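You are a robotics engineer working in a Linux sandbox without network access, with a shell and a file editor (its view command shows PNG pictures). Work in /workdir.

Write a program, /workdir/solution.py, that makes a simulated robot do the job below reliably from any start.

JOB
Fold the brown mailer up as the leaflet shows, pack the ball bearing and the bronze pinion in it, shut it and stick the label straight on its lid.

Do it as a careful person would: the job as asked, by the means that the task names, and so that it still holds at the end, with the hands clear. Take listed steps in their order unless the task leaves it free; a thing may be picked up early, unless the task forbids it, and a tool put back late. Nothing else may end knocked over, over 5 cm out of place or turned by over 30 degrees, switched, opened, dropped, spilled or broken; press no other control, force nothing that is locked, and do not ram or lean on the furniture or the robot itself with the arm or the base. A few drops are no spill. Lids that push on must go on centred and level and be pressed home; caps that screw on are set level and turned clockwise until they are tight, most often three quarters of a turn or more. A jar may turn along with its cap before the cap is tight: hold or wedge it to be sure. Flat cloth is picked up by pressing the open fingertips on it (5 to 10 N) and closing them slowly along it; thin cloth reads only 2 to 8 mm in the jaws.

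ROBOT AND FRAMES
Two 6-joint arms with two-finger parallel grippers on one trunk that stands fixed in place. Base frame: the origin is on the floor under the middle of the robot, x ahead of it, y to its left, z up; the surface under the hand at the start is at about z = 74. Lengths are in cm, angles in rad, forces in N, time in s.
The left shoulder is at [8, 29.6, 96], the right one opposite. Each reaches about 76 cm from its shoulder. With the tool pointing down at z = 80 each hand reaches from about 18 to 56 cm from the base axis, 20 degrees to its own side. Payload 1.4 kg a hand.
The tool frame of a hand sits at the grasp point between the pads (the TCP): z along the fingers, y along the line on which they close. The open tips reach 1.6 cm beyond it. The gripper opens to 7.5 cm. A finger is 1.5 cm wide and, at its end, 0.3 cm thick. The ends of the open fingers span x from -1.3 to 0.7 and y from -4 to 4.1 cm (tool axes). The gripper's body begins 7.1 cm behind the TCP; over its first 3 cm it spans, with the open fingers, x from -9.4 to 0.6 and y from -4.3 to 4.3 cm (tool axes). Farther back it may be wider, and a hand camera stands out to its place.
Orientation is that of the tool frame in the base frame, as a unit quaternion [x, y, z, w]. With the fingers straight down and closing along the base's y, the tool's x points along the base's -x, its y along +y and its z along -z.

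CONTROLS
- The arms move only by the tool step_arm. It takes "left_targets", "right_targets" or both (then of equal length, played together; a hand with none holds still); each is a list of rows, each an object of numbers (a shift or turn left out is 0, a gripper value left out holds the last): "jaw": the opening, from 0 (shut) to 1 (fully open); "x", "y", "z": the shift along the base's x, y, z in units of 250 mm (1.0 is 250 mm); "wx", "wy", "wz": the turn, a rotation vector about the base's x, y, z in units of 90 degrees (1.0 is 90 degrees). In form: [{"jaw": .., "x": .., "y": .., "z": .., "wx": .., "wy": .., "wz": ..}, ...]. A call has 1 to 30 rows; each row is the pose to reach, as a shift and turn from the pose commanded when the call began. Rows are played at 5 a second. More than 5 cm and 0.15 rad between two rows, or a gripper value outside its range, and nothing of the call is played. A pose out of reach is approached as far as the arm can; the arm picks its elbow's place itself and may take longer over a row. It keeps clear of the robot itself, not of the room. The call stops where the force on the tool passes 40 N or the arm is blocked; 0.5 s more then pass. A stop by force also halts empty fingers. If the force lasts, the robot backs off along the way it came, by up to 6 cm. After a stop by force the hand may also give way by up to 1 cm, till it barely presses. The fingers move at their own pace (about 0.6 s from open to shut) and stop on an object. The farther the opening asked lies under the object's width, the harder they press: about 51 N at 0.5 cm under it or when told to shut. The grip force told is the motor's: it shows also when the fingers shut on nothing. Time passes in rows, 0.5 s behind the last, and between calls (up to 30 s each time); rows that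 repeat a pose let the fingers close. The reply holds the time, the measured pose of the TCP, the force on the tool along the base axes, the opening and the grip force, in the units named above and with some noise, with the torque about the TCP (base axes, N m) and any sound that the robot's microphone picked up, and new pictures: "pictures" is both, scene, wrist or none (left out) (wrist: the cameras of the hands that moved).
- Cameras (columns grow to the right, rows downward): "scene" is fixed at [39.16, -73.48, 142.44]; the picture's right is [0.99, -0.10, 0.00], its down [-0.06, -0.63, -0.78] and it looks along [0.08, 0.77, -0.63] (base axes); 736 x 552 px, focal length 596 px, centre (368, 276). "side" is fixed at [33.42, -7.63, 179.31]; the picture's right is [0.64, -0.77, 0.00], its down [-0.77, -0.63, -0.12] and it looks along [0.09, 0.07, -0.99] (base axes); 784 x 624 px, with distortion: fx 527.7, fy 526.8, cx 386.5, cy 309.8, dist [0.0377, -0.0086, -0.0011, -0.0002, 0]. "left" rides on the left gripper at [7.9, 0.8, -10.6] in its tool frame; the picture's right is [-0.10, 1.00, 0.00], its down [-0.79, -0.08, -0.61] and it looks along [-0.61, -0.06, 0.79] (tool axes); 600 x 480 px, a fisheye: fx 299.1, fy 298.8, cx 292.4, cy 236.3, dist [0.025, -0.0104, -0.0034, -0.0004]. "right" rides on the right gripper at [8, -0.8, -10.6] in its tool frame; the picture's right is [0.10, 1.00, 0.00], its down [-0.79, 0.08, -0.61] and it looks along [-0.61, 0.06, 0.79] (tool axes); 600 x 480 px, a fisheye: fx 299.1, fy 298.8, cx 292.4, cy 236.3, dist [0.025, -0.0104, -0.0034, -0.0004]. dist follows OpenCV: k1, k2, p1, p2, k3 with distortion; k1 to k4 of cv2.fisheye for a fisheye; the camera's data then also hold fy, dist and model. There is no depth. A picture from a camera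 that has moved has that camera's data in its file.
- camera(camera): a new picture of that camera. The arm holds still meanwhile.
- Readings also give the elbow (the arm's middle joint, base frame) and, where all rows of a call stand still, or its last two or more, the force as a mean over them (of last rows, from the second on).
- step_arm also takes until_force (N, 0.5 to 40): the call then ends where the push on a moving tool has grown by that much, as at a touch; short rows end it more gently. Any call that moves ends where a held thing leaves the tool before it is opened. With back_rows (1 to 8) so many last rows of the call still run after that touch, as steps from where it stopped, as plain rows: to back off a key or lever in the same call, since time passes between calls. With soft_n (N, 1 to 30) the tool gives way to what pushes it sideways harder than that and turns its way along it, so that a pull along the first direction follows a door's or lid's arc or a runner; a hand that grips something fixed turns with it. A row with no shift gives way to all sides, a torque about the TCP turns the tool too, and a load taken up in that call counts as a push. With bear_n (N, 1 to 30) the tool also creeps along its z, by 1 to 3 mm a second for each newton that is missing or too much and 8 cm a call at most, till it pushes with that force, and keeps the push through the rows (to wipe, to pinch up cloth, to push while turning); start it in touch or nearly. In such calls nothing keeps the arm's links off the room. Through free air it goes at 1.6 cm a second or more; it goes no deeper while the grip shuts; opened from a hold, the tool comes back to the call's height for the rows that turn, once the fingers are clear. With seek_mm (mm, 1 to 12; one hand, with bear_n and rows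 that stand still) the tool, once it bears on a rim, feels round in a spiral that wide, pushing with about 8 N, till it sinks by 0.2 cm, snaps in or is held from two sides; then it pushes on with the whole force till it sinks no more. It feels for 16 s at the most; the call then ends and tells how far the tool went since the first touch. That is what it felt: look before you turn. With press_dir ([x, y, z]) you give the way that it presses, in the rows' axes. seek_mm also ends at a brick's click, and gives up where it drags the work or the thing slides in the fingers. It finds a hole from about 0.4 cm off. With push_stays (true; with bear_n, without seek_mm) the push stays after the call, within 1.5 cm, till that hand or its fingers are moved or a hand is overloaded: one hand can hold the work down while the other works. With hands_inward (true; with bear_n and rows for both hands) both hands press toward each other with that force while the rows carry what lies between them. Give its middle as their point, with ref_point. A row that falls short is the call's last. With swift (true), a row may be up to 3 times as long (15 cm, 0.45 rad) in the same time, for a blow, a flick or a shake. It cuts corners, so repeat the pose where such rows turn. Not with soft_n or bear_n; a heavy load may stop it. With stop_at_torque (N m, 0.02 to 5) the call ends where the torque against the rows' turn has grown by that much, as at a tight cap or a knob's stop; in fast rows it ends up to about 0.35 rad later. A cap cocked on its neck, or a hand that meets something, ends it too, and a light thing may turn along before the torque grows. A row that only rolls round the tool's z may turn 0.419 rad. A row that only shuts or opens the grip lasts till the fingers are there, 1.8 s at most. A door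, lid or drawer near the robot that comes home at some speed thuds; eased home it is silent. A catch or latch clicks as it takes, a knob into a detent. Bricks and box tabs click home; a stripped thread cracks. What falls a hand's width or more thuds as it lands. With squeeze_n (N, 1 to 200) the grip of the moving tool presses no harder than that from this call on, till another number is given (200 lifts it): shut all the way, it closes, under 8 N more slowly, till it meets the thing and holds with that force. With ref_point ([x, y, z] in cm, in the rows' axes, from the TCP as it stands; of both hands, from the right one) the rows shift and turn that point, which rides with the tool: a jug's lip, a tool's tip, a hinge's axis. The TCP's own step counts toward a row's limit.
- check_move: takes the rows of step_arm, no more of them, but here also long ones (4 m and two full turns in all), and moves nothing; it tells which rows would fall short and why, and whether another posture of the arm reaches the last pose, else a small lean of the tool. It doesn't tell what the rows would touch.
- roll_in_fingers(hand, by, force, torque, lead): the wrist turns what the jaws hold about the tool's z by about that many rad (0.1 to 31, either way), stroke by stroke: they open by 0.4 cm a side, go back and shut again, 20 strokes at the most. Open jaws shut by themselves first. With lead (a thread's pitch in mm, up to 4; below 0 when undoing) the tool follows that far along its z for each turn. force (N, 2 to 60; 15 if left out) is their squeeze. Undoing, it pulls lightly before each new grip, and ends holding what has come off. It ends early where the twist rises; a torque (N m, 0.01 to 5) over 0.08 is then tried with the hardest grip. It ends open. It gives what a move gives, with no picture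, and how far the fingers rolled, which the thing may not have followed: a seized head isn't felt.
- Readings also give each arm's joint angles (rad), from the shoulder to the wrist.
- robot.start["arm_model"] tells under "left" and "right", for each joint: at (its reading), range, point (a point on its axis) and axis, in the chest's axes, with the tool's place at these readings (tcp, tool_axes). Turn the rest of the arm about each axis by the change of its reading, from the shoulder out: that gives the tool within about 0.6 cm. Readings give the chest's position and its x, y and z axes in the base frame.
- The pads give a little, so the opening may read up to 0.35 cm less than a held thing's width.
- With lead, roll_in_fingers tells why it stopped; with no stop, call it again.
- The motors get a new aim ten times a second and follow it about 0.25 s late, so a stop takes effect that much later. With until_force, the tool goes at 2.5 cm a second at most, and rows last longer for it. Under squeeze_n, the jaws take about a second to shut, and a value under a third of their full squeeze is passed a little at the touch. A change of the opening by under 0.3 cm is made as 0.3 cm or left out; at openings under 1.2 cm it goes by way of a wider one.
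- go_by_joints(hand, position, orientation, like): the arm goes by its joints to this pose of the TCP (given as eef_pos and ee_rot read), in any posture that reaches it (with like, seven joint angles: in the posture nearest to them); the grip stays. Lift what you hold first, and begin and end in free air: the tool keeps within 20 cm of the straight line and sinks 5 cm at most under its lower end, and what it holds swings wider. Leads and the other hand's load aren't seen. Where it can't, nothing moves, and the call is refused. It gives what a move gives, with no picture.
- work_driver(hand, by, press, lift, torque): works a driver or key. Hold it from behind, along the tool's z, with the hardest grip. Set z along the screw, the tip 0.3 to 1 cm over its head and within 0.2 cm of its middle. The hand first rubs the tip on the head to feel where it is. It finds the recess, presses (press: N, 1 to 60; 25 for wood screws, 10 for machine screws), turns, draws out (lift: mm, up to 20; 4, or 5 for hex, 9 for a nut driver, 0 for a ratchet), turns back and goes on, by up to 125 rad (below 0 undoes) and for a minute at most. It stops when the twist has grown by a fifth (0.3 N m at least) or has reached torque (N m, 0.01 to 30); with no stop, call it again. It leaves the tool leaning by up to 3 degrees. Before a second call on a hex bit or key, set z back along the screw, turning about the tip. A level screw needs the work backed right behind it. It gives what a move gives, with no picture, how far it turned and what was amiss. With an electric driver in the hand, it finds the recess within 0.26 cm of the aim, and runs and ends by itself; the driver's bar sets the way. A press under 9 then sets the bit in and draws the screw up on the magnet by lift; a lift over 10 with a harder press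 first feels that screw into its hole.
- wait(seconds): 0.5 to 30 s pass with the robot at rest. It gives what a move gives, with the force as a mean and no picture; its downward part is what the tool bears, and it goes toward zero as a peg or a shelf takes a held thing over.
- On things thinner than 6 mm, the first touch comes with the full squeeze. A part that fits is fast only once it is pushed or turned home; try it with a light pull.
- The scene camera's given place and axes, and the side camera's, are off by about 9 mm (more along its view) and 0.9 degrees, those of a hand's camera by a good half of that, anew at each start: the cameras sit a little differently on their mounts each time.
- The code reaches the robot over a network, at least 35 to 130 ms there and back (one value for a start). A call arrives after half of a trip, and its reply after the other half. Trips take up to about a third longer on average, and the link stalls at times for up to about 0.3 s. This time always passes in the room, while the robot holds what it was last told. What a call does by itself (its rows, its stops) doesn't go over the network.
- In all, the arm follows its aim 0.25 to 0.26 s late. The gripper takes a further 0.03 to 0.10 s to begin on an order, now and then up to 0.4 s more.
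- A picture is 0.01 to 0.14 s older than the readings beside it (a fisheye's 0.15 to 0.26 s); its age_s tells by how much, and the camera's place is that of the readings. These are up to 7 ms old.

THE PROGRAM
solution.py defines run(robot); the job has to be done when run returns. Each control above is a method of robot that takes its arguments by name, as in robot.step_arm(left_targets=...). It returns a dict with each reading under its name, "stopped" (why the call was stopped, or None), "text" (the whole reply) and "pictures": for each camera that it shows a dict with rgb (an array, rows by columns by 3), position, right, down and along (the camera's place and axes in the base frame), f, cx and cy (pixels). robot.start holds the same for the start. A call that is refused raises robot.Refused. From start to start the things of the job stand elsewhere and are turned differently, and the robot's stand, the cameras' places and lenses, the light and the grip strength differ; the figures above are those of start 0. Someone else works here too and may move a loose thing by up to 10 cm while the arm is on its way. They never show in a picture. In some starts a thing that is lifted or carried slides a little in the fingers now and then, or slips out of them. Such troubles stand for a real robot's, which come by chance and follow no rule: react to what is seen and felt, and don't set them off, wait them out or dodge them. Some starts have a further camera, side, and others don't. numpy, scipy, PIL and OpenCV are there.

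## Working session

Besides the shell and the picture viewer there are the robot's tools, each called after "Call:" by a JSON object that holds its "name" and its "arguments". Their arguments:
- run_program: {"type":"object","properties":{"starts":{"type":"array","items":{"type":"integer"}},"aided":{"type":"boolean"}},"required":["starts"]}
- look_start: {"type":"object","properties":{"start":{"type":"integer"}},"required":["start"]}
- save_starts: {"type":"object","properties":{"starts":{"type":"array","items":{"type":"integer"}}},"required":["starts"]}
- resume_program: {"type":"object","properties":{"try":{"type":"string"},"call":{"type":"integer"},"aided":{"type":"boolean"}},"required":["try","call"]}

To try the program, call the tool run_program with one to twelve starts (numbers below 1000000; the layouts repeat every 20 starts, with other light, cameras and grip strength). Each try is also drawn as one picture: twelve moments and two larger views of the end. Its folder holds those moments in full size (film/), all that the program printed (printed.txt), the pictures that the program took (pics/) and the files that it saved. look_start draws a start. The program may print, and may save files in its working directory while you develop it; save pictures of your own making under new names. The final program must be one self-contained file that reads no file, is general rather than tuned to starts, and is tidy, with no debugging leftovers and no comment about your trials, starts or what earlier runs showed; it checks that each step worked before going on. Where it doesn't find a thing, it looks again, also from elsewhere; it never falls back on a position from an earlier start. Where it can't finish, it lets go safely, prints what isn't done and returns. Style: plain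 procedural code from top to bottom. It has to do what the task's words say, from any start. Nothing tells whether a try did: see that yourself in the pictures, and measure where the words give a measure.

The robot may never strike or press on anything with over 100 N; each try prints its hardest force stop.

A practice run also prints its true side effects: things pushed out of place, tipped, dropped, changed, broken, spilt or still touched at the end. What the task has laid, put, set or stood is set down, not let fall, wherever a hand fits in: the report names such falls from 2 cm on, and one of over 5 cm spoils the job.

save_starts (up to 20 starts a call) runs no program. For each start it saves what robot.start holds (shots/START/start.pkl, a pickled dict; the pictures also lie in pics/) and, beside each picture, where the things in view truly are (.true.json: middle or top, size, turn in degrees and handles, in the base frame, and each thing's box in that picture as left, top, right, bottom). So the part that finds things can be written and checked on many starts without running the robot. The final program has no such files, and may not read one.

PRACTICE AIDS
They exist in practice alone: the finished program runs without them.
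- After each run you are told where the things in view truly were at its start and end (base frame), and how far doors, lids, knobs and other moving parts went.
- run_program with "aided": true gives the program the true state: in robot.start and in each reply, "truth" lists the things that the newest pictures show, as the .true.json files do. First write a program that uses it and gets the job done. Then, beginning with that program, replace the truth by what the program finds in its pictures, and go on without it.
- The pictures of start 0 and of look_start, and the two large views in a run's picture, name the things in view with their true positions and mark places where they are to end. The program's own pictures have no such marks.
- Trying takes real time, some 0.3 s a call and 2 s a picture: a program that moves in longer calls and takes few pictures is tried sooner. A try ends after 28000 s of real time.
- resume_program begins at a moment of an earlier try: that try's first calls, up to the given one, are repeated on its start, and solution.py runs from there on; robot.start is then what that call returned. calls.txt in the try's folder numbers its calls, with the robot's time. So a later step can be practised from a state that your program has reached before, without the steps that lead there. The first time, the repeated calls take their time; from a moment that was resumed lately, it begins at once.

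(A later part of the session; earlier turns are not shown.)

```bash
cd /workdir/my; ls; cat p3.py
```

```text
a.png
b.png
bak063
body.py
body_pinch.py
cal_11.pkl
cal_16.pkl
cal_2.pkl
cal_7.pkl
dev.py
dev_extra.py
dry.py
dry2.py
dry_extra.py
dryall.sh
e1.py
e2.py
e3.py
e4.py
e5.py
ed.py
geo.py
kin.py
lib0.py
lib1.py
lib2.py
lib3.py
lib4.py
lin55.pkl
mk.py
mk.sh
mont.py
off.py
p0.py
p1.py
p2.py
p2b.py
p2c.py
p2d.py
p3.py
p4.py
p4b.py
p5.py
parts.py
rec55.pkl
rec_007.pkl
rs1.pkl
rs2.pkl
sc_0.png
sc_12.png
sc_16.png
sc_4.png
sc_8.png
show.sh
srch.py
st.py
st_025.py
st_051.py
st_053.py
st_054.py
st_cal.py
t1.py
t10.py
t11.py
t12.py
t13.py
t14.py
t15.py
t16.py
t17.py
t18.py
t19.py
t2.py
t20.py
t21.py
t22.py
t23.py
t24.py
t25.py
t26.py
t27.py
t28.py
t29.py
t3.py
t30.py
t31.py
t32.py
t33.py
t34.py
t35.py
t36.py
t37.py
t38.py
t39.py
t4.py
t40.py
t41.py
t42.py
t43.py
t44.py
t45.py
t5.py
t6.py
t7.py
t8.py
t9.py
tmpl.npy
tmpl.py
v077
v079
vis.py
# ---------------------------------------------------------------- folding

PRESSER = aimed(-90, 38, -90)
FRONT_GRIP = astride(87, 38)
EAR_GRIP = aimed(0, 32)
WALL_GRIP = aimed(0, 25)
EARS = np.array([0.7, 9, 1.3])
WALL = np.array([-1, 9, 2.5])


def down(force):
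    return np.array([0, 0, -force])


def both(path, **options):
    move(path(1), path(-1), **options)


def touch(k, point, R, force):
    """A hand's way gently down onto a surface, to press on it there."""
    return ([spot(k, np.add(point, (0, 0, up)), R) for up in (2.4, 0.9, 0.4, 0.2)]
            + [spot(k, point, R, force=down(share)) for share in (1, 3, force)])


def holds_card(k):
    return 0.08 < reading(k, 'width') < 0.45


def parked(k):
    side = [[1, 0, 0], [0, k, 0], [0, 0, 1]]
    return goal(k, (35, 2 + 28 * k, TABLE + 20), side @ aimed(-20, 15) @ side, 1)


def survey():
    """Finds the blank and looks at it from the arms' working postures, to calibrate on it."""
    postures = [
        ((-2, 8, 16), aimed(-20, 20)), ((0, 9, 5), WALL_GRIP), ((2.5, 9, 6), aimed(0, 50)),
        ((6, 8, 13), aimed(-10, 65)), ((8, 8, 13), aimed(-50, 60)), ((4, 8, 12), aimed(-90, 58)),
        ((-2, 14, 11), rx(-45) @ WALL_GRIP), ((0, 2, 8), aimed(-40, 25)), ((2, 8, 6), aimed(-40, 50, -45)),
        ((1.3, 1.5, 6), PRESSER), ((20, 7, 10), aimed(-76, 54, -75)), ((2, 2, 14), aimed(-118, 32, -78)),
        ((0, 11, 6), aimed(-75, 20, -75)), ((-2, 8, 14), aimed(-30, 20)), ((-6, 4, 7), FRONT_GRIP),
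        ((-10, 4.5, 7), astride(60)), ((-3, 3, 9), astride(42, 35)), ((4, 3, 16), astride(108, 58)),
        ((6, 0, 19), astride(90, 38)), ((13, 0, 13), astride(12, 36)), ((0, 2, 10), astride(28)),
        ((6, 10, 12), rz(-50) @ astride(28)), ((6, 10, 12), rz(-50) @ astride(50)), ((-2, 8, 16), aimed(-20, 20))]
    names = [name for name in ('scene', 'side') if name in STATE['robot'].start['pictures']]
    STATE.update(box=WORKPLACE, cameras={}, folds={})
    both(parked)
    box = search([look(name) for name in names], WORKPLACE, {}, [(2.5, 8, 10, 8), (.8, 3, 3, 3), (.3, 2, 1, 2)])
    views = []
    for k in HAND:
        for point, R in postures:
            move(spot(k, point, R, 1), hold=1)
            views.append(look(k))
        move(parked(k))
    require(calibrate(views, [look(name) for name in names], box), 'the flat mailer is not to be made out')
    STATE['edge'] = table_edge(views)


def drag_to_edge():
    """Slides the blank under two fingertips till its front wall overhangs the table's edge."""
    target, R, press = np.array([STATE['edge'] + 9.3, 4, 0]), aimed(-75, 20, -75), 9
    for friction in (0.55, 0.48, 0.36, 0.48, 0.3, 0.55):
        both(lambda k: spot(k, (0, 11, 5), R))
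        locate()
        if np.all(np.abs(STATE['box'] - target) < [0.5, 1, 2.5]):
            return
        both(lambda k: [spot(k, (0, 11, 5), R)] + touch(k, (0, 11, 0), R, press), hold=1)
        starts = {k: spot(k, (0, 11, 0), R) for k in HAND}
        STATE['box'] = target

        def slide(k):
            end = spot(k, (0, 11, 0), R)
            way = end['tip'] - starts[k]['tip']
            force = friction * press * way / np.linalg.norm(way) + down(press)
            return [goal(k, point['tip'], point['R'], force=force) for point in (starts[k], end)]

        both(slide, step=0.6, hold=1)
        both(lambda k: spot(k, (0, 11, 0), R))
    raise RuntimeError('the blank does not slide to the edge')


def let_up(u, v, height, R=PRESSER):
    return [spot(-1, (u, v, 0.3), R), spot(-1, (u, v, height), R)]


def under_front(u, z=-1.5):
    return spot(1, (u, 4.5, z), astride(60), 1, -1)


def get_under_front(u):
    """The right hand holds the blank down at u, and a left finger goes under its overhanging edge."""
    move(under_front(-12.6, 8), [spot(-1, (u, 1.5, z), PRESSER) for z in (9, 2.5)])
    move(touch(-1, (u, 1.5, 0.1), PRESSER, 26))
    move([under_front(-12.6), under_front(-11.2)])


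def crease_back():
    """Lifts the blank by its front edge against the held back wall, so that the lid stays off the table."""
    def lift(angle, effort=1):
        c, s = cs(angle)
        force = effort * np.interp(angle, [0, 8], [1.5, 2]) * np.array([s, 0, c]) + 1.3 * np.array([c, 0, -s])
        return spot(1, (5.9 - 17.7 * c, 4.5, 17.7 * s) + 2 * astride(60)[:, 2], astride(60), 1, -1, force)

    drag_to_edge()
    get_under_front(9.5)
    move([lift(angle) for angle in range(0, 56, 5)], hold=1)
    move([lift(angle, 0.3) for angle in range(50, -1, -5)] + [under_front(-11.4)], hold=1)
    move([under_front(-13), under_front(-13, 8)], let_up(9.5, 1.5, 9))
    move([spot(-1, (1.3, 1.5, 6), PRESSER)] + touch(-1, (1.3, 1.5, 0.1), PRESSER, 6), hold=1)
    confirm({'back': 15})


def fold_front():
    """Folds the front wall over flat, from where it springs back to upright."""
    def sweep(angle, effort=1):
        c, s = cs(angle)
        R = astride(np.interp(angle, [60, 120], [60, 80]), np.interp(angle, [20, 55], [0, 28]))
        push = np.interp(angle, [0, 10, 60, 120], [3, 5, 5.5, 4.5]) * np.array([s, 0, c])
        inward = np.interp(angle, [0, 40, 90, 130, 180], [2, 0, 0, 2, 0]) * np.array([c, 0, -s])
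        point = ((-5.9 - 6.1 * c, 4.5, 6.1 * s) + astride(60)[:, 2] * (1.8 - angle / 120) if angle < 60 else
                 (-5.9 - 4.8 * c - 0.3 * s, 4.5, 4.8 * s + 0.15 - 0.3 * c))
        return spot(1, point, R, 1, -1, effort * (push + inward))

    get_under_front(1.3)
    move([sweep(angle) for angle in range(0, 181, 5)])
    move(sweep(180, 3.5), hold=3)
    move([sweep(angle, 0) for angle in range(170, 69, -10)] + [spot(1, (-9, 4.5, 9), astride(85, 25))])
    move(spot(1, (-5, 12, 14), astride(80, 25)), let_up(1.3, 1.5, 10))
    STATE['folds'].update({'left front ear': -38, 'right front ear': -38})
    confirm({'front': 87})


def fold_back():
    """Raises the back wall by the lid and overbends it, while the right hand holds its side flap."""
    def sweep(angle, effort=1, radius=None, slide=0, offset=0):
        c, s = cs(angle)
        normal, outward = np.array([-s, 0, c]), np.array([c, 0, s])
        R = aimed(*blend(angle, [13, 45, 75, 100, 112, 148, 160],
                         [(-66, 56, -75), (-76, 54, -75), (-88, 44, -72), (-105, 34, -72), (-118, 32, -78),
                          (-125, 22, -80), (-120, 15, -80)]))
        r, v, depth, gap = ((radius, np.interp(radius, [5, 15], [-2, 2]), 0, 0.4) if radius else
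                            blend(angle, [75, 95, 120], [(19.3, 7.7, 2.2, .8), (18.5, 5, 0, .5), (15, 2, 0, .4)]))
        force = (normal - slide * outward) * effort * np.interp(angle, [10, 30, 130, 160], [10, 22, 28, 45]) / r
        return spot(1, (5.9, v, 0.15) + r * outward + depth * R[:, 2] - gap * normal + offset, R, force=force)

    holder = aimed(-25, 25, -25)
    move([spot(1, (-2, 14, 14), aimed(-40, 30, 20)), sweep(13, 0, offset=(0, 4, 5))],
         spot(-1, (1, 19, 9), holder))
    move(sweep(13, 0, offset=(0, 4, -1.4)), touch(-1, (1, 19, 0.1), holder, 25))
    move(sweep(13, 0, offset=(0, 0, -1.4)), step=0.8)
    move([sweep(angle) for angle in range(15, 121, 5)])
    move([sweep(122, 1, radius, 0.6) for radius in np.arange(14.5, 4.4, -1)], hold=1)
    move([sweep(angle, 1, 4.5) for angle in range(125, 163, 3)])
    move(sweep(164, 2.5, 4.5), hold=2)
    move([sweep(angle, 0.3, 4.5) for angle in range(155, 119, -5)]
         + [sweep(angle, 0, radius) for angle, radius in ((115, 8), (110, 12), (100, 16), (90, 18))]
         + [sweep(80, 0), sweep(75, 0), spot(1, (11, 12, 20), aimed(-80, 35, -70))])
    move(let_up(1, 19, 8, holder))
    STATE['folds'].update({'left back ear': -17, 'right back ear': -17})
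    confirm({'back': 85})


def on_front(k, z=3, jaw=0, force=0):
    return spot(k, (-6.1, 4, z), FRONT_GRIP, jaw, force=down(force))


def hold_front(k):
    move([spot(k, (-4, 14, 13), aimed(-10, 20, 50), 0.6), on_front(k, 9, 0.6), on_front(k, 3, 0.6)])
    move(on_front(k), hold=4)
    move(on_front(k, force=12))
    require(holds_card(k), 'the front wall is not in the jaws')


def release_front(k):
    move(on_front(k))
    move(on_front(k, 3, 0.5), hold=3)
    move([spot(k, (-6.1, 7.5, 8.5), FRONT_GRIP, 0.5), spot(k, (-4, 16, 14), FRONT_GRIP, 0.5)])


def fold_back_ear(k):
    def sweep(angle, effort=1):
        c, s = cs(angle)
        R = aimed(*blend(angle, [-30, 0, 30, 55, 80, 105, 135, 163],
                         [(-110, 35, -85), (-88, 42, -70), (-70, 50, -60), (-55, 50, -55), (-40, 50, -45),
                          (-25, 50, -30), (-25, 50, -30), (-12, 48, -25)]))
        force = np.array([-c, -s, 0]) * effort * np.interp(angle, [-30, 30, 160], [0, 1.4, 2.3])
        return spot(k, (6.05 - 3.8 * s + 0.5 * c, 9 + 3.8 * c + 0.5 * s, 1.6), R, force=force)

    move([spot(k, point, aimed(-105, 30, -85)) for point in ((11, 16, 12), (11.5, 13, 1.6))])
    move([sweep(angle) for angle in range(-30, 61, 10)])
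    move([sweep(angle) for angle in (*range(70, 161, 10), 164)], hold=1)
    move([sweep(angle, 0) for angle in range(150, 89, -15)]
         + [spot(k, (1, 9.5, 7.5), aimed(-35, 45, -35)), spot(k, (-2, 12, 10), aimed(-40, 35, -20))])


def fold_front_ear(k):
    """One finger sweeps the ear round, and then the jaws squeeze it flat on the front wall."""
    R = astride(88, 35)

    def sweep(u, v, force=(0, 0, 0)):
        return spot(k, (u, v, 3.2), R, max(0, u + 7.7) / 7.5, 1, force)

    move([spot(k, (-10.5, 10, 9), R), sweep(-10.5, 10)])
    move([sweep(-9, 11, (1, 1, 0)), sweep(-7, 12, (1.5, 0, 0)), sweep(-5, 12, (1.5, 0, 0)),
          sweep(-3.3, 11.3, (1, -1, 0)), sweep(-2.7, 9.5, (0, -1.5, 0)), sweep(-2.7, 6, (-0.5, -1.5, 0))],
         step=0.7, hold=1)
    move([sweep(-4.5, 6), spot(k, (-5.55, 6, 3.2), R, 0.19)], step=0.5, hold=3)
    move([sweep(-4.5, 6), sweep(-2.7, 6), sweep(-2.7, 9), sweep(-2.7, 11)], step=1, hold=1)
    move([spot(k, (-2.7, 11, 9), R, 0.65, 1), spot(k, (-4, 16, 14), FRONT_GRIP, 0.6)])


def fold_ears(k):
    """Folds in both ears of one side while the other hand holds the front wall."""
    hold_front(-k)
    fold_back_ear(k)
    fold_front_ear(k)
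    release_front(-k)
    STATE['folds']['back'] = 71
    confirm({f'{HAND[k]} back ear': 87, f'{HAND[k]} front ear': 87})


def hold_ears():
    """The right hand turns the back wall upright by its ear and then grips both ears together."""
    def on_ear(angle, jaw=0, effort=0, above=0):
        point = ry(90 - angle) @ [-3, 0, 3.3 + above] + [5.9, 9.1, 0.15]
        return spot(-1, point, aimed(0, angle - 42), jaw, 0, down(2 * effort), (0, -28 * effort, 0))

    angle = min(STATE['angles']['back'], 86)
    hold_front(1)
    move([spot(-1, (-1, 11, 11), aimed(0, 30), 0.5), on_ear(angle, 0.5, above=4), on_ear(angle, 0.5)])
    move(on_ear(angle), hold=4, squeeze_n=200)
    move([on_ear(angle + 2, 0, 1), on_ear(94, 0, 1)], step=0.3, hold=2)
    move(on_ear(87))
    move(on_ear(87, 0.3), hold=2)
    move(spot(-1, EARS, EAR_GRIP, 0.3))
    move(spot(-1, EARS, EAR_GRIP), hold=5)
    release_front(1)
    require(0.08 < reading(-1, 'width') < 0.8, 'the ears are not in the jaws')
    locate({'back': 83})
    require(STATE['angles']['back'] > 81, 'the back wall does not stand upright')


def leaning(lean):
    return rx(-lean) @ WALL_GRIP


def wall_place(k):
    return np.array([STATE['edge'] + 10.2, 7 - 3.5 * k, 0])


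def rolling(k, angle):
    """A way point where one finger bends the raised wall's upper half inward; the other stays outside."""
    (c, s), (half_c, half_s), r = cs(angle), cs(angle / 2), np.interp(angle, [20, 70], [3.6, 4.5])
    point = np.array([-1.5, 9.33 - 0.67 * half_s - r * s + 0.25 * c, 6.25 + 0.67 * half_c + r * c + 0.25 * s])
    lean = np.interp(angle, [0, 60, 110, 155], [45, 30, 22, 7])
    width = (np.interp(angle, [0, 40, 70, 100], [9.5, 10.6, 10.6, 9.5]) - point[1]) / cs(lean)[0]
    force = blend(angle, range(0, 181, 30), [(0, -3.4, 0), (0, -3.4, -2), (0, -2.2, -3.2), (0, -1.5, -4),
                                             (0, -2, -3.3), (0, -3, -2), (0, -3, 0)])
    return spot(k, point, leaning(lean), max(0, width) / 7.5, -1, force)


def raise_wall(k, held, grip):
    """The far hand holds and tips the box; a fingertip goes under a side wall, raises it and bends it in."""
    def rise(angle):
        c, s = cs(angle)
        r, depth, gap = blend(angle, [45, 75], [(12.7, 2, 0.9), (10.1, 0, 0.45)])
        normal = np.array([0, -s, c])
        point = -1.5, 9.33 + r * c, 0.4 + r * s
        return spot(k, point + depth * leaning(45)[:, 2] - gap * normal, leaning(45),
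                    force=normal * np.interp(angle, [0, 90], [8, 19]) / r)

    move(spot(-k, held + [0, 0, 1], grip))
    STATE['box'] = wall_place(k)
    move([spot(k, (-1.5, 24, 12), leaning(30)), spot(k, (-1.5, 25, 1.2), leaning(45))],
         spot(-k, held + [0, 0, 1.3], rx(-6) @ grip))
    move(spot(k, (-1.5, 20.3, 1), leaning(45)))
    move([rise(angle) for angle in (12, 15, 20)], spot(-k, held + [0, 0, 0.9], grip))
    move([rise(angle) for angle in range(25, 91, 5)], hold=1)
    move(spot(-k, held + [0, 0, 0.2], grip), hold=1)
    confirm({f'{HAND[k]} outer wall': 85})
    STATE['box'] = wall_place(k)
    move([rolling(k, angle) for angle in range(0, 91, 6)], hold=1)
    require(shortfall(k) < 1.4, 'the finger slipped off the wall')


def roll_wall(k):
    """The finger rolls the wall on over the ears, and the jaws squeeze it."""
    move([rolling(k, angle) for angle in range(95, 156, 5)], hold=1)
    STATE['sounds'] = ''
    move(spot(k, (-1.5, 7.9, 0.5), leaning(4), 0.42, force=down(5)), step=0.5, hold=2)
    move(spot(k, (-1.5, 8.6, 0.5), WALL_GRIP, force=down(1)), hold=4, squeeze_n=200)
    locate({f'{HAND[k]} {name}': angle for name, angle in (('outer wall', 90), ('wall top', 75), ('inner wall', 105))})


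def latch_wall(k):
    """Presses the rolled wall down with the palm while the jaws hold it lightly, till its tabs click."""
    R = aimed(0, 50)

    def palm(z, jaw, force):
        return spot(k, (4, 8.9, z), R, jaw, 0, down(force), np.cross(R @ [0.5, 0, -8.3], down(force)))

    move(spot(k, (-1.5, 8.9, 0.8), WALL_GRIP, 0.19), hold=2)
    move([spot(k, (0.5, 8.9, 2), aimed(0, 35), 0.19), palm(2.6, 0.19, 0), palm(2.1, 0.19, 1)], hold=1)
    for width in (0.9, 0.84, 0.96, 0.87):
        move(palm(2.1, width / 7.5, 1), hold=3)
        for force in (6, 11, 16, 21):
            move(palm(1.7, width / 7.5, force), hold=1)
        move(palm(1.7, 0.19, force), hold=3)
        move(palm(2.1, 0.19, 1))
        if STATE['sounds'].count('click') >= 2:
            break
    move(palm(2.6, 0.25, 0))
    require('click' in STATE['sounds'], 'the tabs do not click')
    folds = {'wall top': 90, 'inner wall': 89, 'front ear': 90, 'back ear': 90}
    locate({'back': 88, 'front': 88, **{f'{HAND[k]} {name}': angle for name, angle in folds.items()}})


def above_wall(k):
    return [spot(k, (-1, 9, 9), WALL_GRIP, 0.3), spot(k, (-3, 16, 13), WALL_GRIP, 0.3)]


def grip_wall(k):
    move(spot(k, WALL, WALL_GRIP, 0.3))
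    move(spot(k, WALL, WALL_GRIP), hold=4, squeeze_n=200)
    require(0.6 < reading(k, 'width') < 1.1, 'the side wall is not in the jaws')


def raise_left_wall():
    hold_ears()
    raise_wall(1, EARS, EAR_GRIP)


def fold_left_wall():
    roll_wall(1)
    latch_wall(1)
    move(spot(1, WALL, WALL_GRIP, 0.3), spot(-1, EARS, EAR_GRIP, 0.3), hold=3)
    both(above_wall)
    locate()


def raise_right_wall():
    move(above_wall(1)[::-1])
    grip_wall(1)
    locate()
    raise_wall(-1, WALL, WALL_GRIP)


def fold_right_wall():
    """Rolls and latches the wall, then carries the box from the table's edge to where it is packed."""
    roll_wall(-1)
    latch_wall(-1)
    grip_wall(-1)
    lifted = WALL + [0, 0, 0.7]
    both(lambda k: spot(k, lifted, WALL_GRIP))
    STATE['box'] = PACKING_PLACE
    both(lambda k: [spot(k, lifted, WALL_GRIP), spot(k, WALL, WALL_GRIP, force=down(1))], step=1.5, hold=1)
    both(lambda k: spot(k, WALL, WALL_GRIP, 0.3), hold=2)
    both(lambda k: above_wall(k)[:1] + [spot(k, (-6, 20, 15), WALL_GRIP, 1)])
    locate()
```

```bash
cd /workdir/my; cat show.sh; sh show.sh '082_start12257' 5 6 all | grep -v ': sf' | cut -c1-220
```

```text
#!/bin/sh
# show.sh RUN [FROM TO [all]]
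for d in /workdir/runs/$1; do echo "## $d" | sed 's/.*runs.//'
awk -v a=${2:-0} -v b=${3:-99} -v all=${4:-0} '/^==/{s=$2; r=0; if(s>=a&&s<=b&&all!="0")print; next} /reach/{if(r++>1)next} s>=a&&s<=b&&(all!="0"||/@|stopped|heard|reach|END|^ /){print s": "$0}' $d/full.txt | sed 's/ moved [^]]*\]//; s/ [lr][fb]e:[0-9]*\/[0-9]*//g; s/  */ /g; s/, approached as far as the arm can//' | cut -c1-170; done | head -150
082_start12257
== 5 fold the right ears @ 170
5: 171 l F[-1 0 2] w4.42 g0
5: 172 l F[0 0 2] w0.22 g56
5: 173 l F[ 0 0 11] w0.22 g56
5: 174 r F[2 0 0] w0.0 g40
5: 175 r F[ 3 -2 0] w0.0 g40
5: 176 r F[-2 -2 1] w0.0 g40
5: 177 r F[ 0 0 -2] w0.0 g39
5: 178 r F[ 0 -1 2] w0.0 g39
5: 179 r F[-1 -4 1] w4.83 g0
5: 180 r F[-3 -1 0] w1.25 g1
5: 181 r F[ 1 0 -1] w4.99 g0
5: 182 r F[ 0 0 -2] w4.42 g0
5: 183 l F[1 0 0] w0.22 g56
5: 184 l F[0 1 1] w3.71 g0
5: 185 l F[ 0 0 -1] w3.71 g0
5: @188 box [37.2 4.8 1.6] n350 ERR [-0.1 0.1 0.3] [37.3 4.7 1.3] t0 rfe=91 FR=86 rbe=84 BA=62 rw=5 | 
5: seen rbe 84 want 87 true 84
5: seen rfe 93 want 87 true 91
== 6 raise the left wall @ 188
6: 189 l F[0 0 1] w4.61 g0 ltip[-6.4 3.9 2.9] z[ 2.2 -34.9 -45 ] [37.3 4.7 1.3] t0 
6: 190 l F[1 0 3] w0.22 g56 ltip[-6.1 3.8 3 ] z[ 2.4 -35 -44.9] [37.2 4.7 1.3] t0 
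6: 191 l F[ 0 -1 14] w0.22 g56 ltip[-6.3 4 2.8] z[ 2.2 -34.6 -45.3] [37.2 4.7 1.3] t0 
6: 192 r F[0 0 1] w3.81 g0 rtip[ 6.2 -8 4.6] z[ 23.1 2 -52.1] [37.2 4.7 1.3] t0 
6: 193 r F[-1 -1 4] w0.22 g56 rtip[ 6.2 -8.8 4.4] z[ 23.1 0.2 -52.1] [37.2 4.7 2.3] t0 rbe=90
6: 194 r F[-2 -1 7] w0.19 g57 rtip[ 4 -8.9 3.9] z[ 46.5 0.1 -32.9] [37.3 4.8 2.3] t0 BA=92
6: 195 r F[-4 -2 1] w0.19 g56 rtip[ 4.7 -9.1 4.2] z[ 42.4 -0.1 -38.1] [37.3 4.8 2.3] t0 BA=86
6: 196 r F[ 0 -1 -2] w2.21 g0 rtip[ 4.6 -8.5 4.2] z[ 42.3 0.9 -38.2] [37.3 4.8 2.3] t0 rbe=84 BA=84
6: 197 r F[-2 -2 0] w2.21 g0 rtip[ 2.1 -8.2 1.5] z[ 32.6 1.2 -46.7] [37.3 4.8 2.3] t0 rbe=86
6: 198 r F[-3 -2 4] w0.22 g56 rtip[ 2.2 -8.7 1.5] z[ 32.4 0.4 -46.9] [37.3 4.8 2.3] t0 rbe=90
6: 199 l F[-1 1 4] w0.22 g56 ltip[-6.2 3.9 2.9] z[ 2 -35 -44.9] [37.3 4.8 2.3] t0 
6: 200 l F[0 1 0] w3.71 g0 ltip[-6.2 3.9 3 ] z[ 2 -35 -45.] [37.3 4.8 2.3] t0 
6: 201 l F[-2 0 -1] w3.71 g0 ltip[-3.9 15.7 14 ] z[ 2 -35.2 -44.8] [37.3 4.8 2.3] t0 
6: @204 box [37.3 5. 2. ] n281 ERR [ 0. 0.2 -0.3] [37.3 4.8 2.3] t0 | BA:84/84
6: 205 r F[ 0 0 -4] w0.22 g56 rtip[ 2.2 -9 2.3] z[ 31.9 2.7 -47.2] [37.8 5.4 -1.7] t3 rbe=86 BA=81
6: 206 l F[-1 -2 2] w0.0 g40 r F[ 2 2 -2] w0.22 g57 ltip[-9.9 21 1.2] z[ 33.2 -28.4 -36.6] rtip[ 2.4 -10.1 2.4] z[ 28.9 14.1 -47.1] [ 39.6 5.3 -15.7] t5 row=2 rbe=73 BA=7
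6: 207 l F[1 1 0] w0.0 g40 ltip[-8.8 16.3 1.1] z[ 33 -28.9 -36.4] [ 39.7 5.3 -15.7] t5 
6: 208 l F[ 2 1 -1] w0.0 g40 r F[-1 -2 1] w0.22 g56 ltip[-8.4 16.2 2.9] z[ 34 -28.2 -36 ] rtip[ 2.1 -9.9 2.4] z[ 30.7 10.8 -46.8] [ 40.2 5.4 -16.7] t3 row=1 rbe=72 BA=80
6: 209 l F[2 1 0] w0.0 g39 ltip[-6.6 5.2 10.9] z[ 33.6 -29.2 -35.7] [ 40.2 5.4 -16.7] t4 LI=0
6: 210 r F[1 1 0] w0.22 g56 rtip[ 2.4 -10 1.7] z[ 30.8 10.7 -46.7] [ 40.2 5.5 -16.7] t0 BA=84
6: @213 box [ 40.1 5.5 -16.7] n261 ERR [-0.1 0. 0.1] [ 40.2 5.5 -16.7] t0 | BA:84/84 low:93/0
6: seen low 1 want 85 true 0
6: FAILED RuntimeError('the left outer wall did not stay folded')
6: 214 l F[ 2 0 -1] w1.09 g0 ltip[-6.5 4.7 11.2] z[ 33.6 -29.4 -35.5] [ 40.2 5.5 -16.7] t0 
6: 215 l F[-2 0 -1] w7.49 g0 ltip[-12.2 21.9 19.9] z[ 14.1 -0.8 -55.2] [ 40.2 5.5 -16.7] t0 
6: 216 r F[-2 -1 1] w1.31 g0 rtip[ 3.4 -9.3 1.7] z[ 32.3 11.9 -45.4] [ 40.4 5.6 -16.7] t0 rbe=79 BA=82
6: 217 r F[-5 0 -2] w7.49 g0 rtip[ 5.3 -30.4 20.1] z[ 12.9 11.9 -54.2] [ 40.4 5.6 -16.7] t0 
6: @220 box [ 40.4 5.6 -16.3] n365 ERR [-0. -0. 0.4] [ 40.4 5.6 -16.7] t0 | BA:82/82
== 6 raise the left wall @ 220
6: 221 l F[0 0 1] w4.48 g0 ltip[-6.1 3.8 2.9] z[ 2.6 -35.1 -44.9] [ 40.4 5.6 -16.7] t0 
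6: 222 l F[-1 0 1] w0.22 g56 ltip[-6.1 3.8 2.8] z[ 2.4 -35 -45 ] [ 40.4 5.6 -16.7] t0 
6: 223 l F[ 0 0 13] w0.22 g56 ltip[-6.3 3.9 2.6] z[ 2.2 -34.5 -45.3] [ 40.4 5.6 -16.7] t0 
6: 224 r F[1 1 1] w3.81 g0 rtip[ 4.7 -7.8 4.2] z[ 39.1 1.8 -41.5] [ 40.4 5.6 -16.7] t0 
6: 225 r F[0 0 1] w0.19 g56 rtip[ 4.8 -8.8 4 ] z[ 39.2 -0.7 -41.4] [ 40.4 5.6 -15.7] t0 rbe=90
6: 226 r F[-1 -1 6] w0.19 g56 rtip[ 3.9 -8.8 3.8] z[ 46.5 -0.4 -33 ] [ 40.5 5.7 -15.7] t0 BA=92
6: 227 r F[-4 -2 0] w0.19 g56 rtip[ 4.7 -9 4 ] z[ 42.5 -0.7 -38 ] [ 40.5 5.7 -15.7] t0 BA=86
6: 228 r F[ 0 0 -1] w2.21 g0 rtip[ 4.2 -8.7 3.8] z[ 42.1 -0 -38.4] [ 40.5 5.7 -15.7] t0 rbe=84 BA=84
6: 229 r F[-2 -3 -1] w2.21 g0 rtip[ 2 -8 1.5] z[ 32.6 0.8 -46.8] [ 40.5 5.7 -15.7] t0 rbe=89
6: 230 r F[-3 0 4] w0.19 g56 rtip[ 1.8 -8.7 1.5] z[ 32.7 -0.9 -46.7] [ 40.6 5.8 -14.7] t0 rbe=91
6: 231 l F[-2 1 3] w0.22 g56 ltip[-6.1 3.9 2.7] z[ 1.4 -35 -45 ] [ 40.6 5.8 -14.7] t0 
6: 232 l F[-1 1 1] w3.71 g0 ltip[-6.1 3.9 2.7] z[ 1.4 -35 -45 ] [ 40.6 5.8 -14.7] t0 
6: 233 l F[-4 0 -2] w3.71 g0 ltip[-3.7 15.7 14 ] z[ 1.1 -35.3 -44.7] [ 40.6 5.8 -14.7] t0 
6: @236 box [ 40.5 5.9 -15.1] n299 ERR [-0.1 0.1 -0.4] [ 40.6 5.8 -14.7] t0 | BA:85/84
6: 237 r F[ 0 0 -2] w0.22 g56 rtip[ 2 -8.7 2 ] z[ 32.2 0.1 -47 ] [ 40.6 5.8 -15.7] t1 rbe=90
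6: 238 l F[-1 0 1] w0.0 g43 r F[ 1 3 -1] w0.22 g56 ltip[-12.2 19.7 1.2] z[ 35.1 -26.2 -36.5] rtip[ 2.2 -10.4 2.4] z[ 28 16.2 -46.9] [ 40.6 5.5 -19.7] t5 row=2 rbe=70 BA=7
6: 239 l F[ 2 2 -2] w0.0 g43 ltip[-10.8 14.9 1.1] z[ 34.8 -26.4 -36.7] [ 40.6 5.5 -19.7] t5 low=-2
6: 240 l F[ 2 1 -3] w0.0 g43 r F[-1 -1 1] w0.22 g57 ltip[-9.8 15.5 2.8] z[ 35.3 -26.2 -36.3] rtip[ 2 -10 2.5] z[ 30 12.4 -46.9] [ 40.8 5.5 -19.7] t4 low=1 row=1 BA=80
6: 241 l F[ 3 0 -2] w0.0 g43 ltip[-7.4 4.7 10.8] z[ 34.9 -27.4 -35.8] [ 40.8 5.5 -19.7] t4 
6: 242 r F[0 0 0] w0.19 g57 rtip[ 2.1 -10.2 1.8] z[ 30.2 11.9 -46.8] [ 40.9 5.6 -18.7] t1 BA=84
6: @245 box [ 40.7 5.6 -18.6] n243 ERR [-0.2 0. 0.2] [ 40.9 5.6 -18.7] t1 | BA:84/84 low:94/1
6: seen low 1 want 85 true 1
6: FAILED RuntimeError('the left outer wall did not stay folded')
6: 246 l F[ 2 -1 -1] w1.09 g0 ltip[-7.4 4.4 11 ] z[ 34.5 -28.4 -35.4] [ 40.9 5.6 -18.7] t1 
6: 247 l F[-4 0 -2] w7.46 g0 ltip[-13.6 21.1 19.8] z[ 14.1 -0.3 -55.2] [ 40.9 5.6 -18.7] t1 
6: 248 r F[-2 -2 0] w1.31 g0 rtip[ 3.3 -9.5 1.8] z[ 31.7 13.5 -45.4] [ 41. 5.8 -18.7] t0 rbe=75 BA=82
6: 249 r F[-4 1 -3] w7.49 g0 rtip[ 5.8 -30.8 20.1] z[ 12.2 12.4 -54.3] [ 41. 5.8 -18.7] t0 
6: @252 box [ 41. 5.9 -18.4] n387 ERR [0. 0. 0.3] [ 41. 5.8 -18.7] t0 | BA:82/82
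== 6 raise the left wall @ 252
6: 253 l F[-3 1 1] w4.48 g0 ltip[-6.1 4 2.9] z[ 2.8 -35.1 -44.8] [ 41. 5.8 -18.7] t0 
6: 254 l F[0 1 1] w0.22 g56 ltip[-6.1 3.8 2.9] z[ 2.6 -35 -44.9] [ 41. 5.8 -18.7] t0 
6: 255 l F[ 0 3 13] w0.22 g56 ltip[-6.3 4 2.7] z[ 2.3 -34.6 -45.3] [ 41. 5.8 -18.7] t0 
6: 256 r F[0 1 3] w3.74 g0 rtip[ 5.2 -6.7 5.6] z[ 40.4 3.5 -40 ] [ 41. 5.8 -18.7] t0 rbe=67 BA=81
6: 257 r F[-2 -1 1] w0.0 g40 rtip[ 4.9 -7.7 4 ] z[ 39.4 1.7 -41.2] [ 41. 5.8 -18.7] t0 rbe=66 BA=78
```

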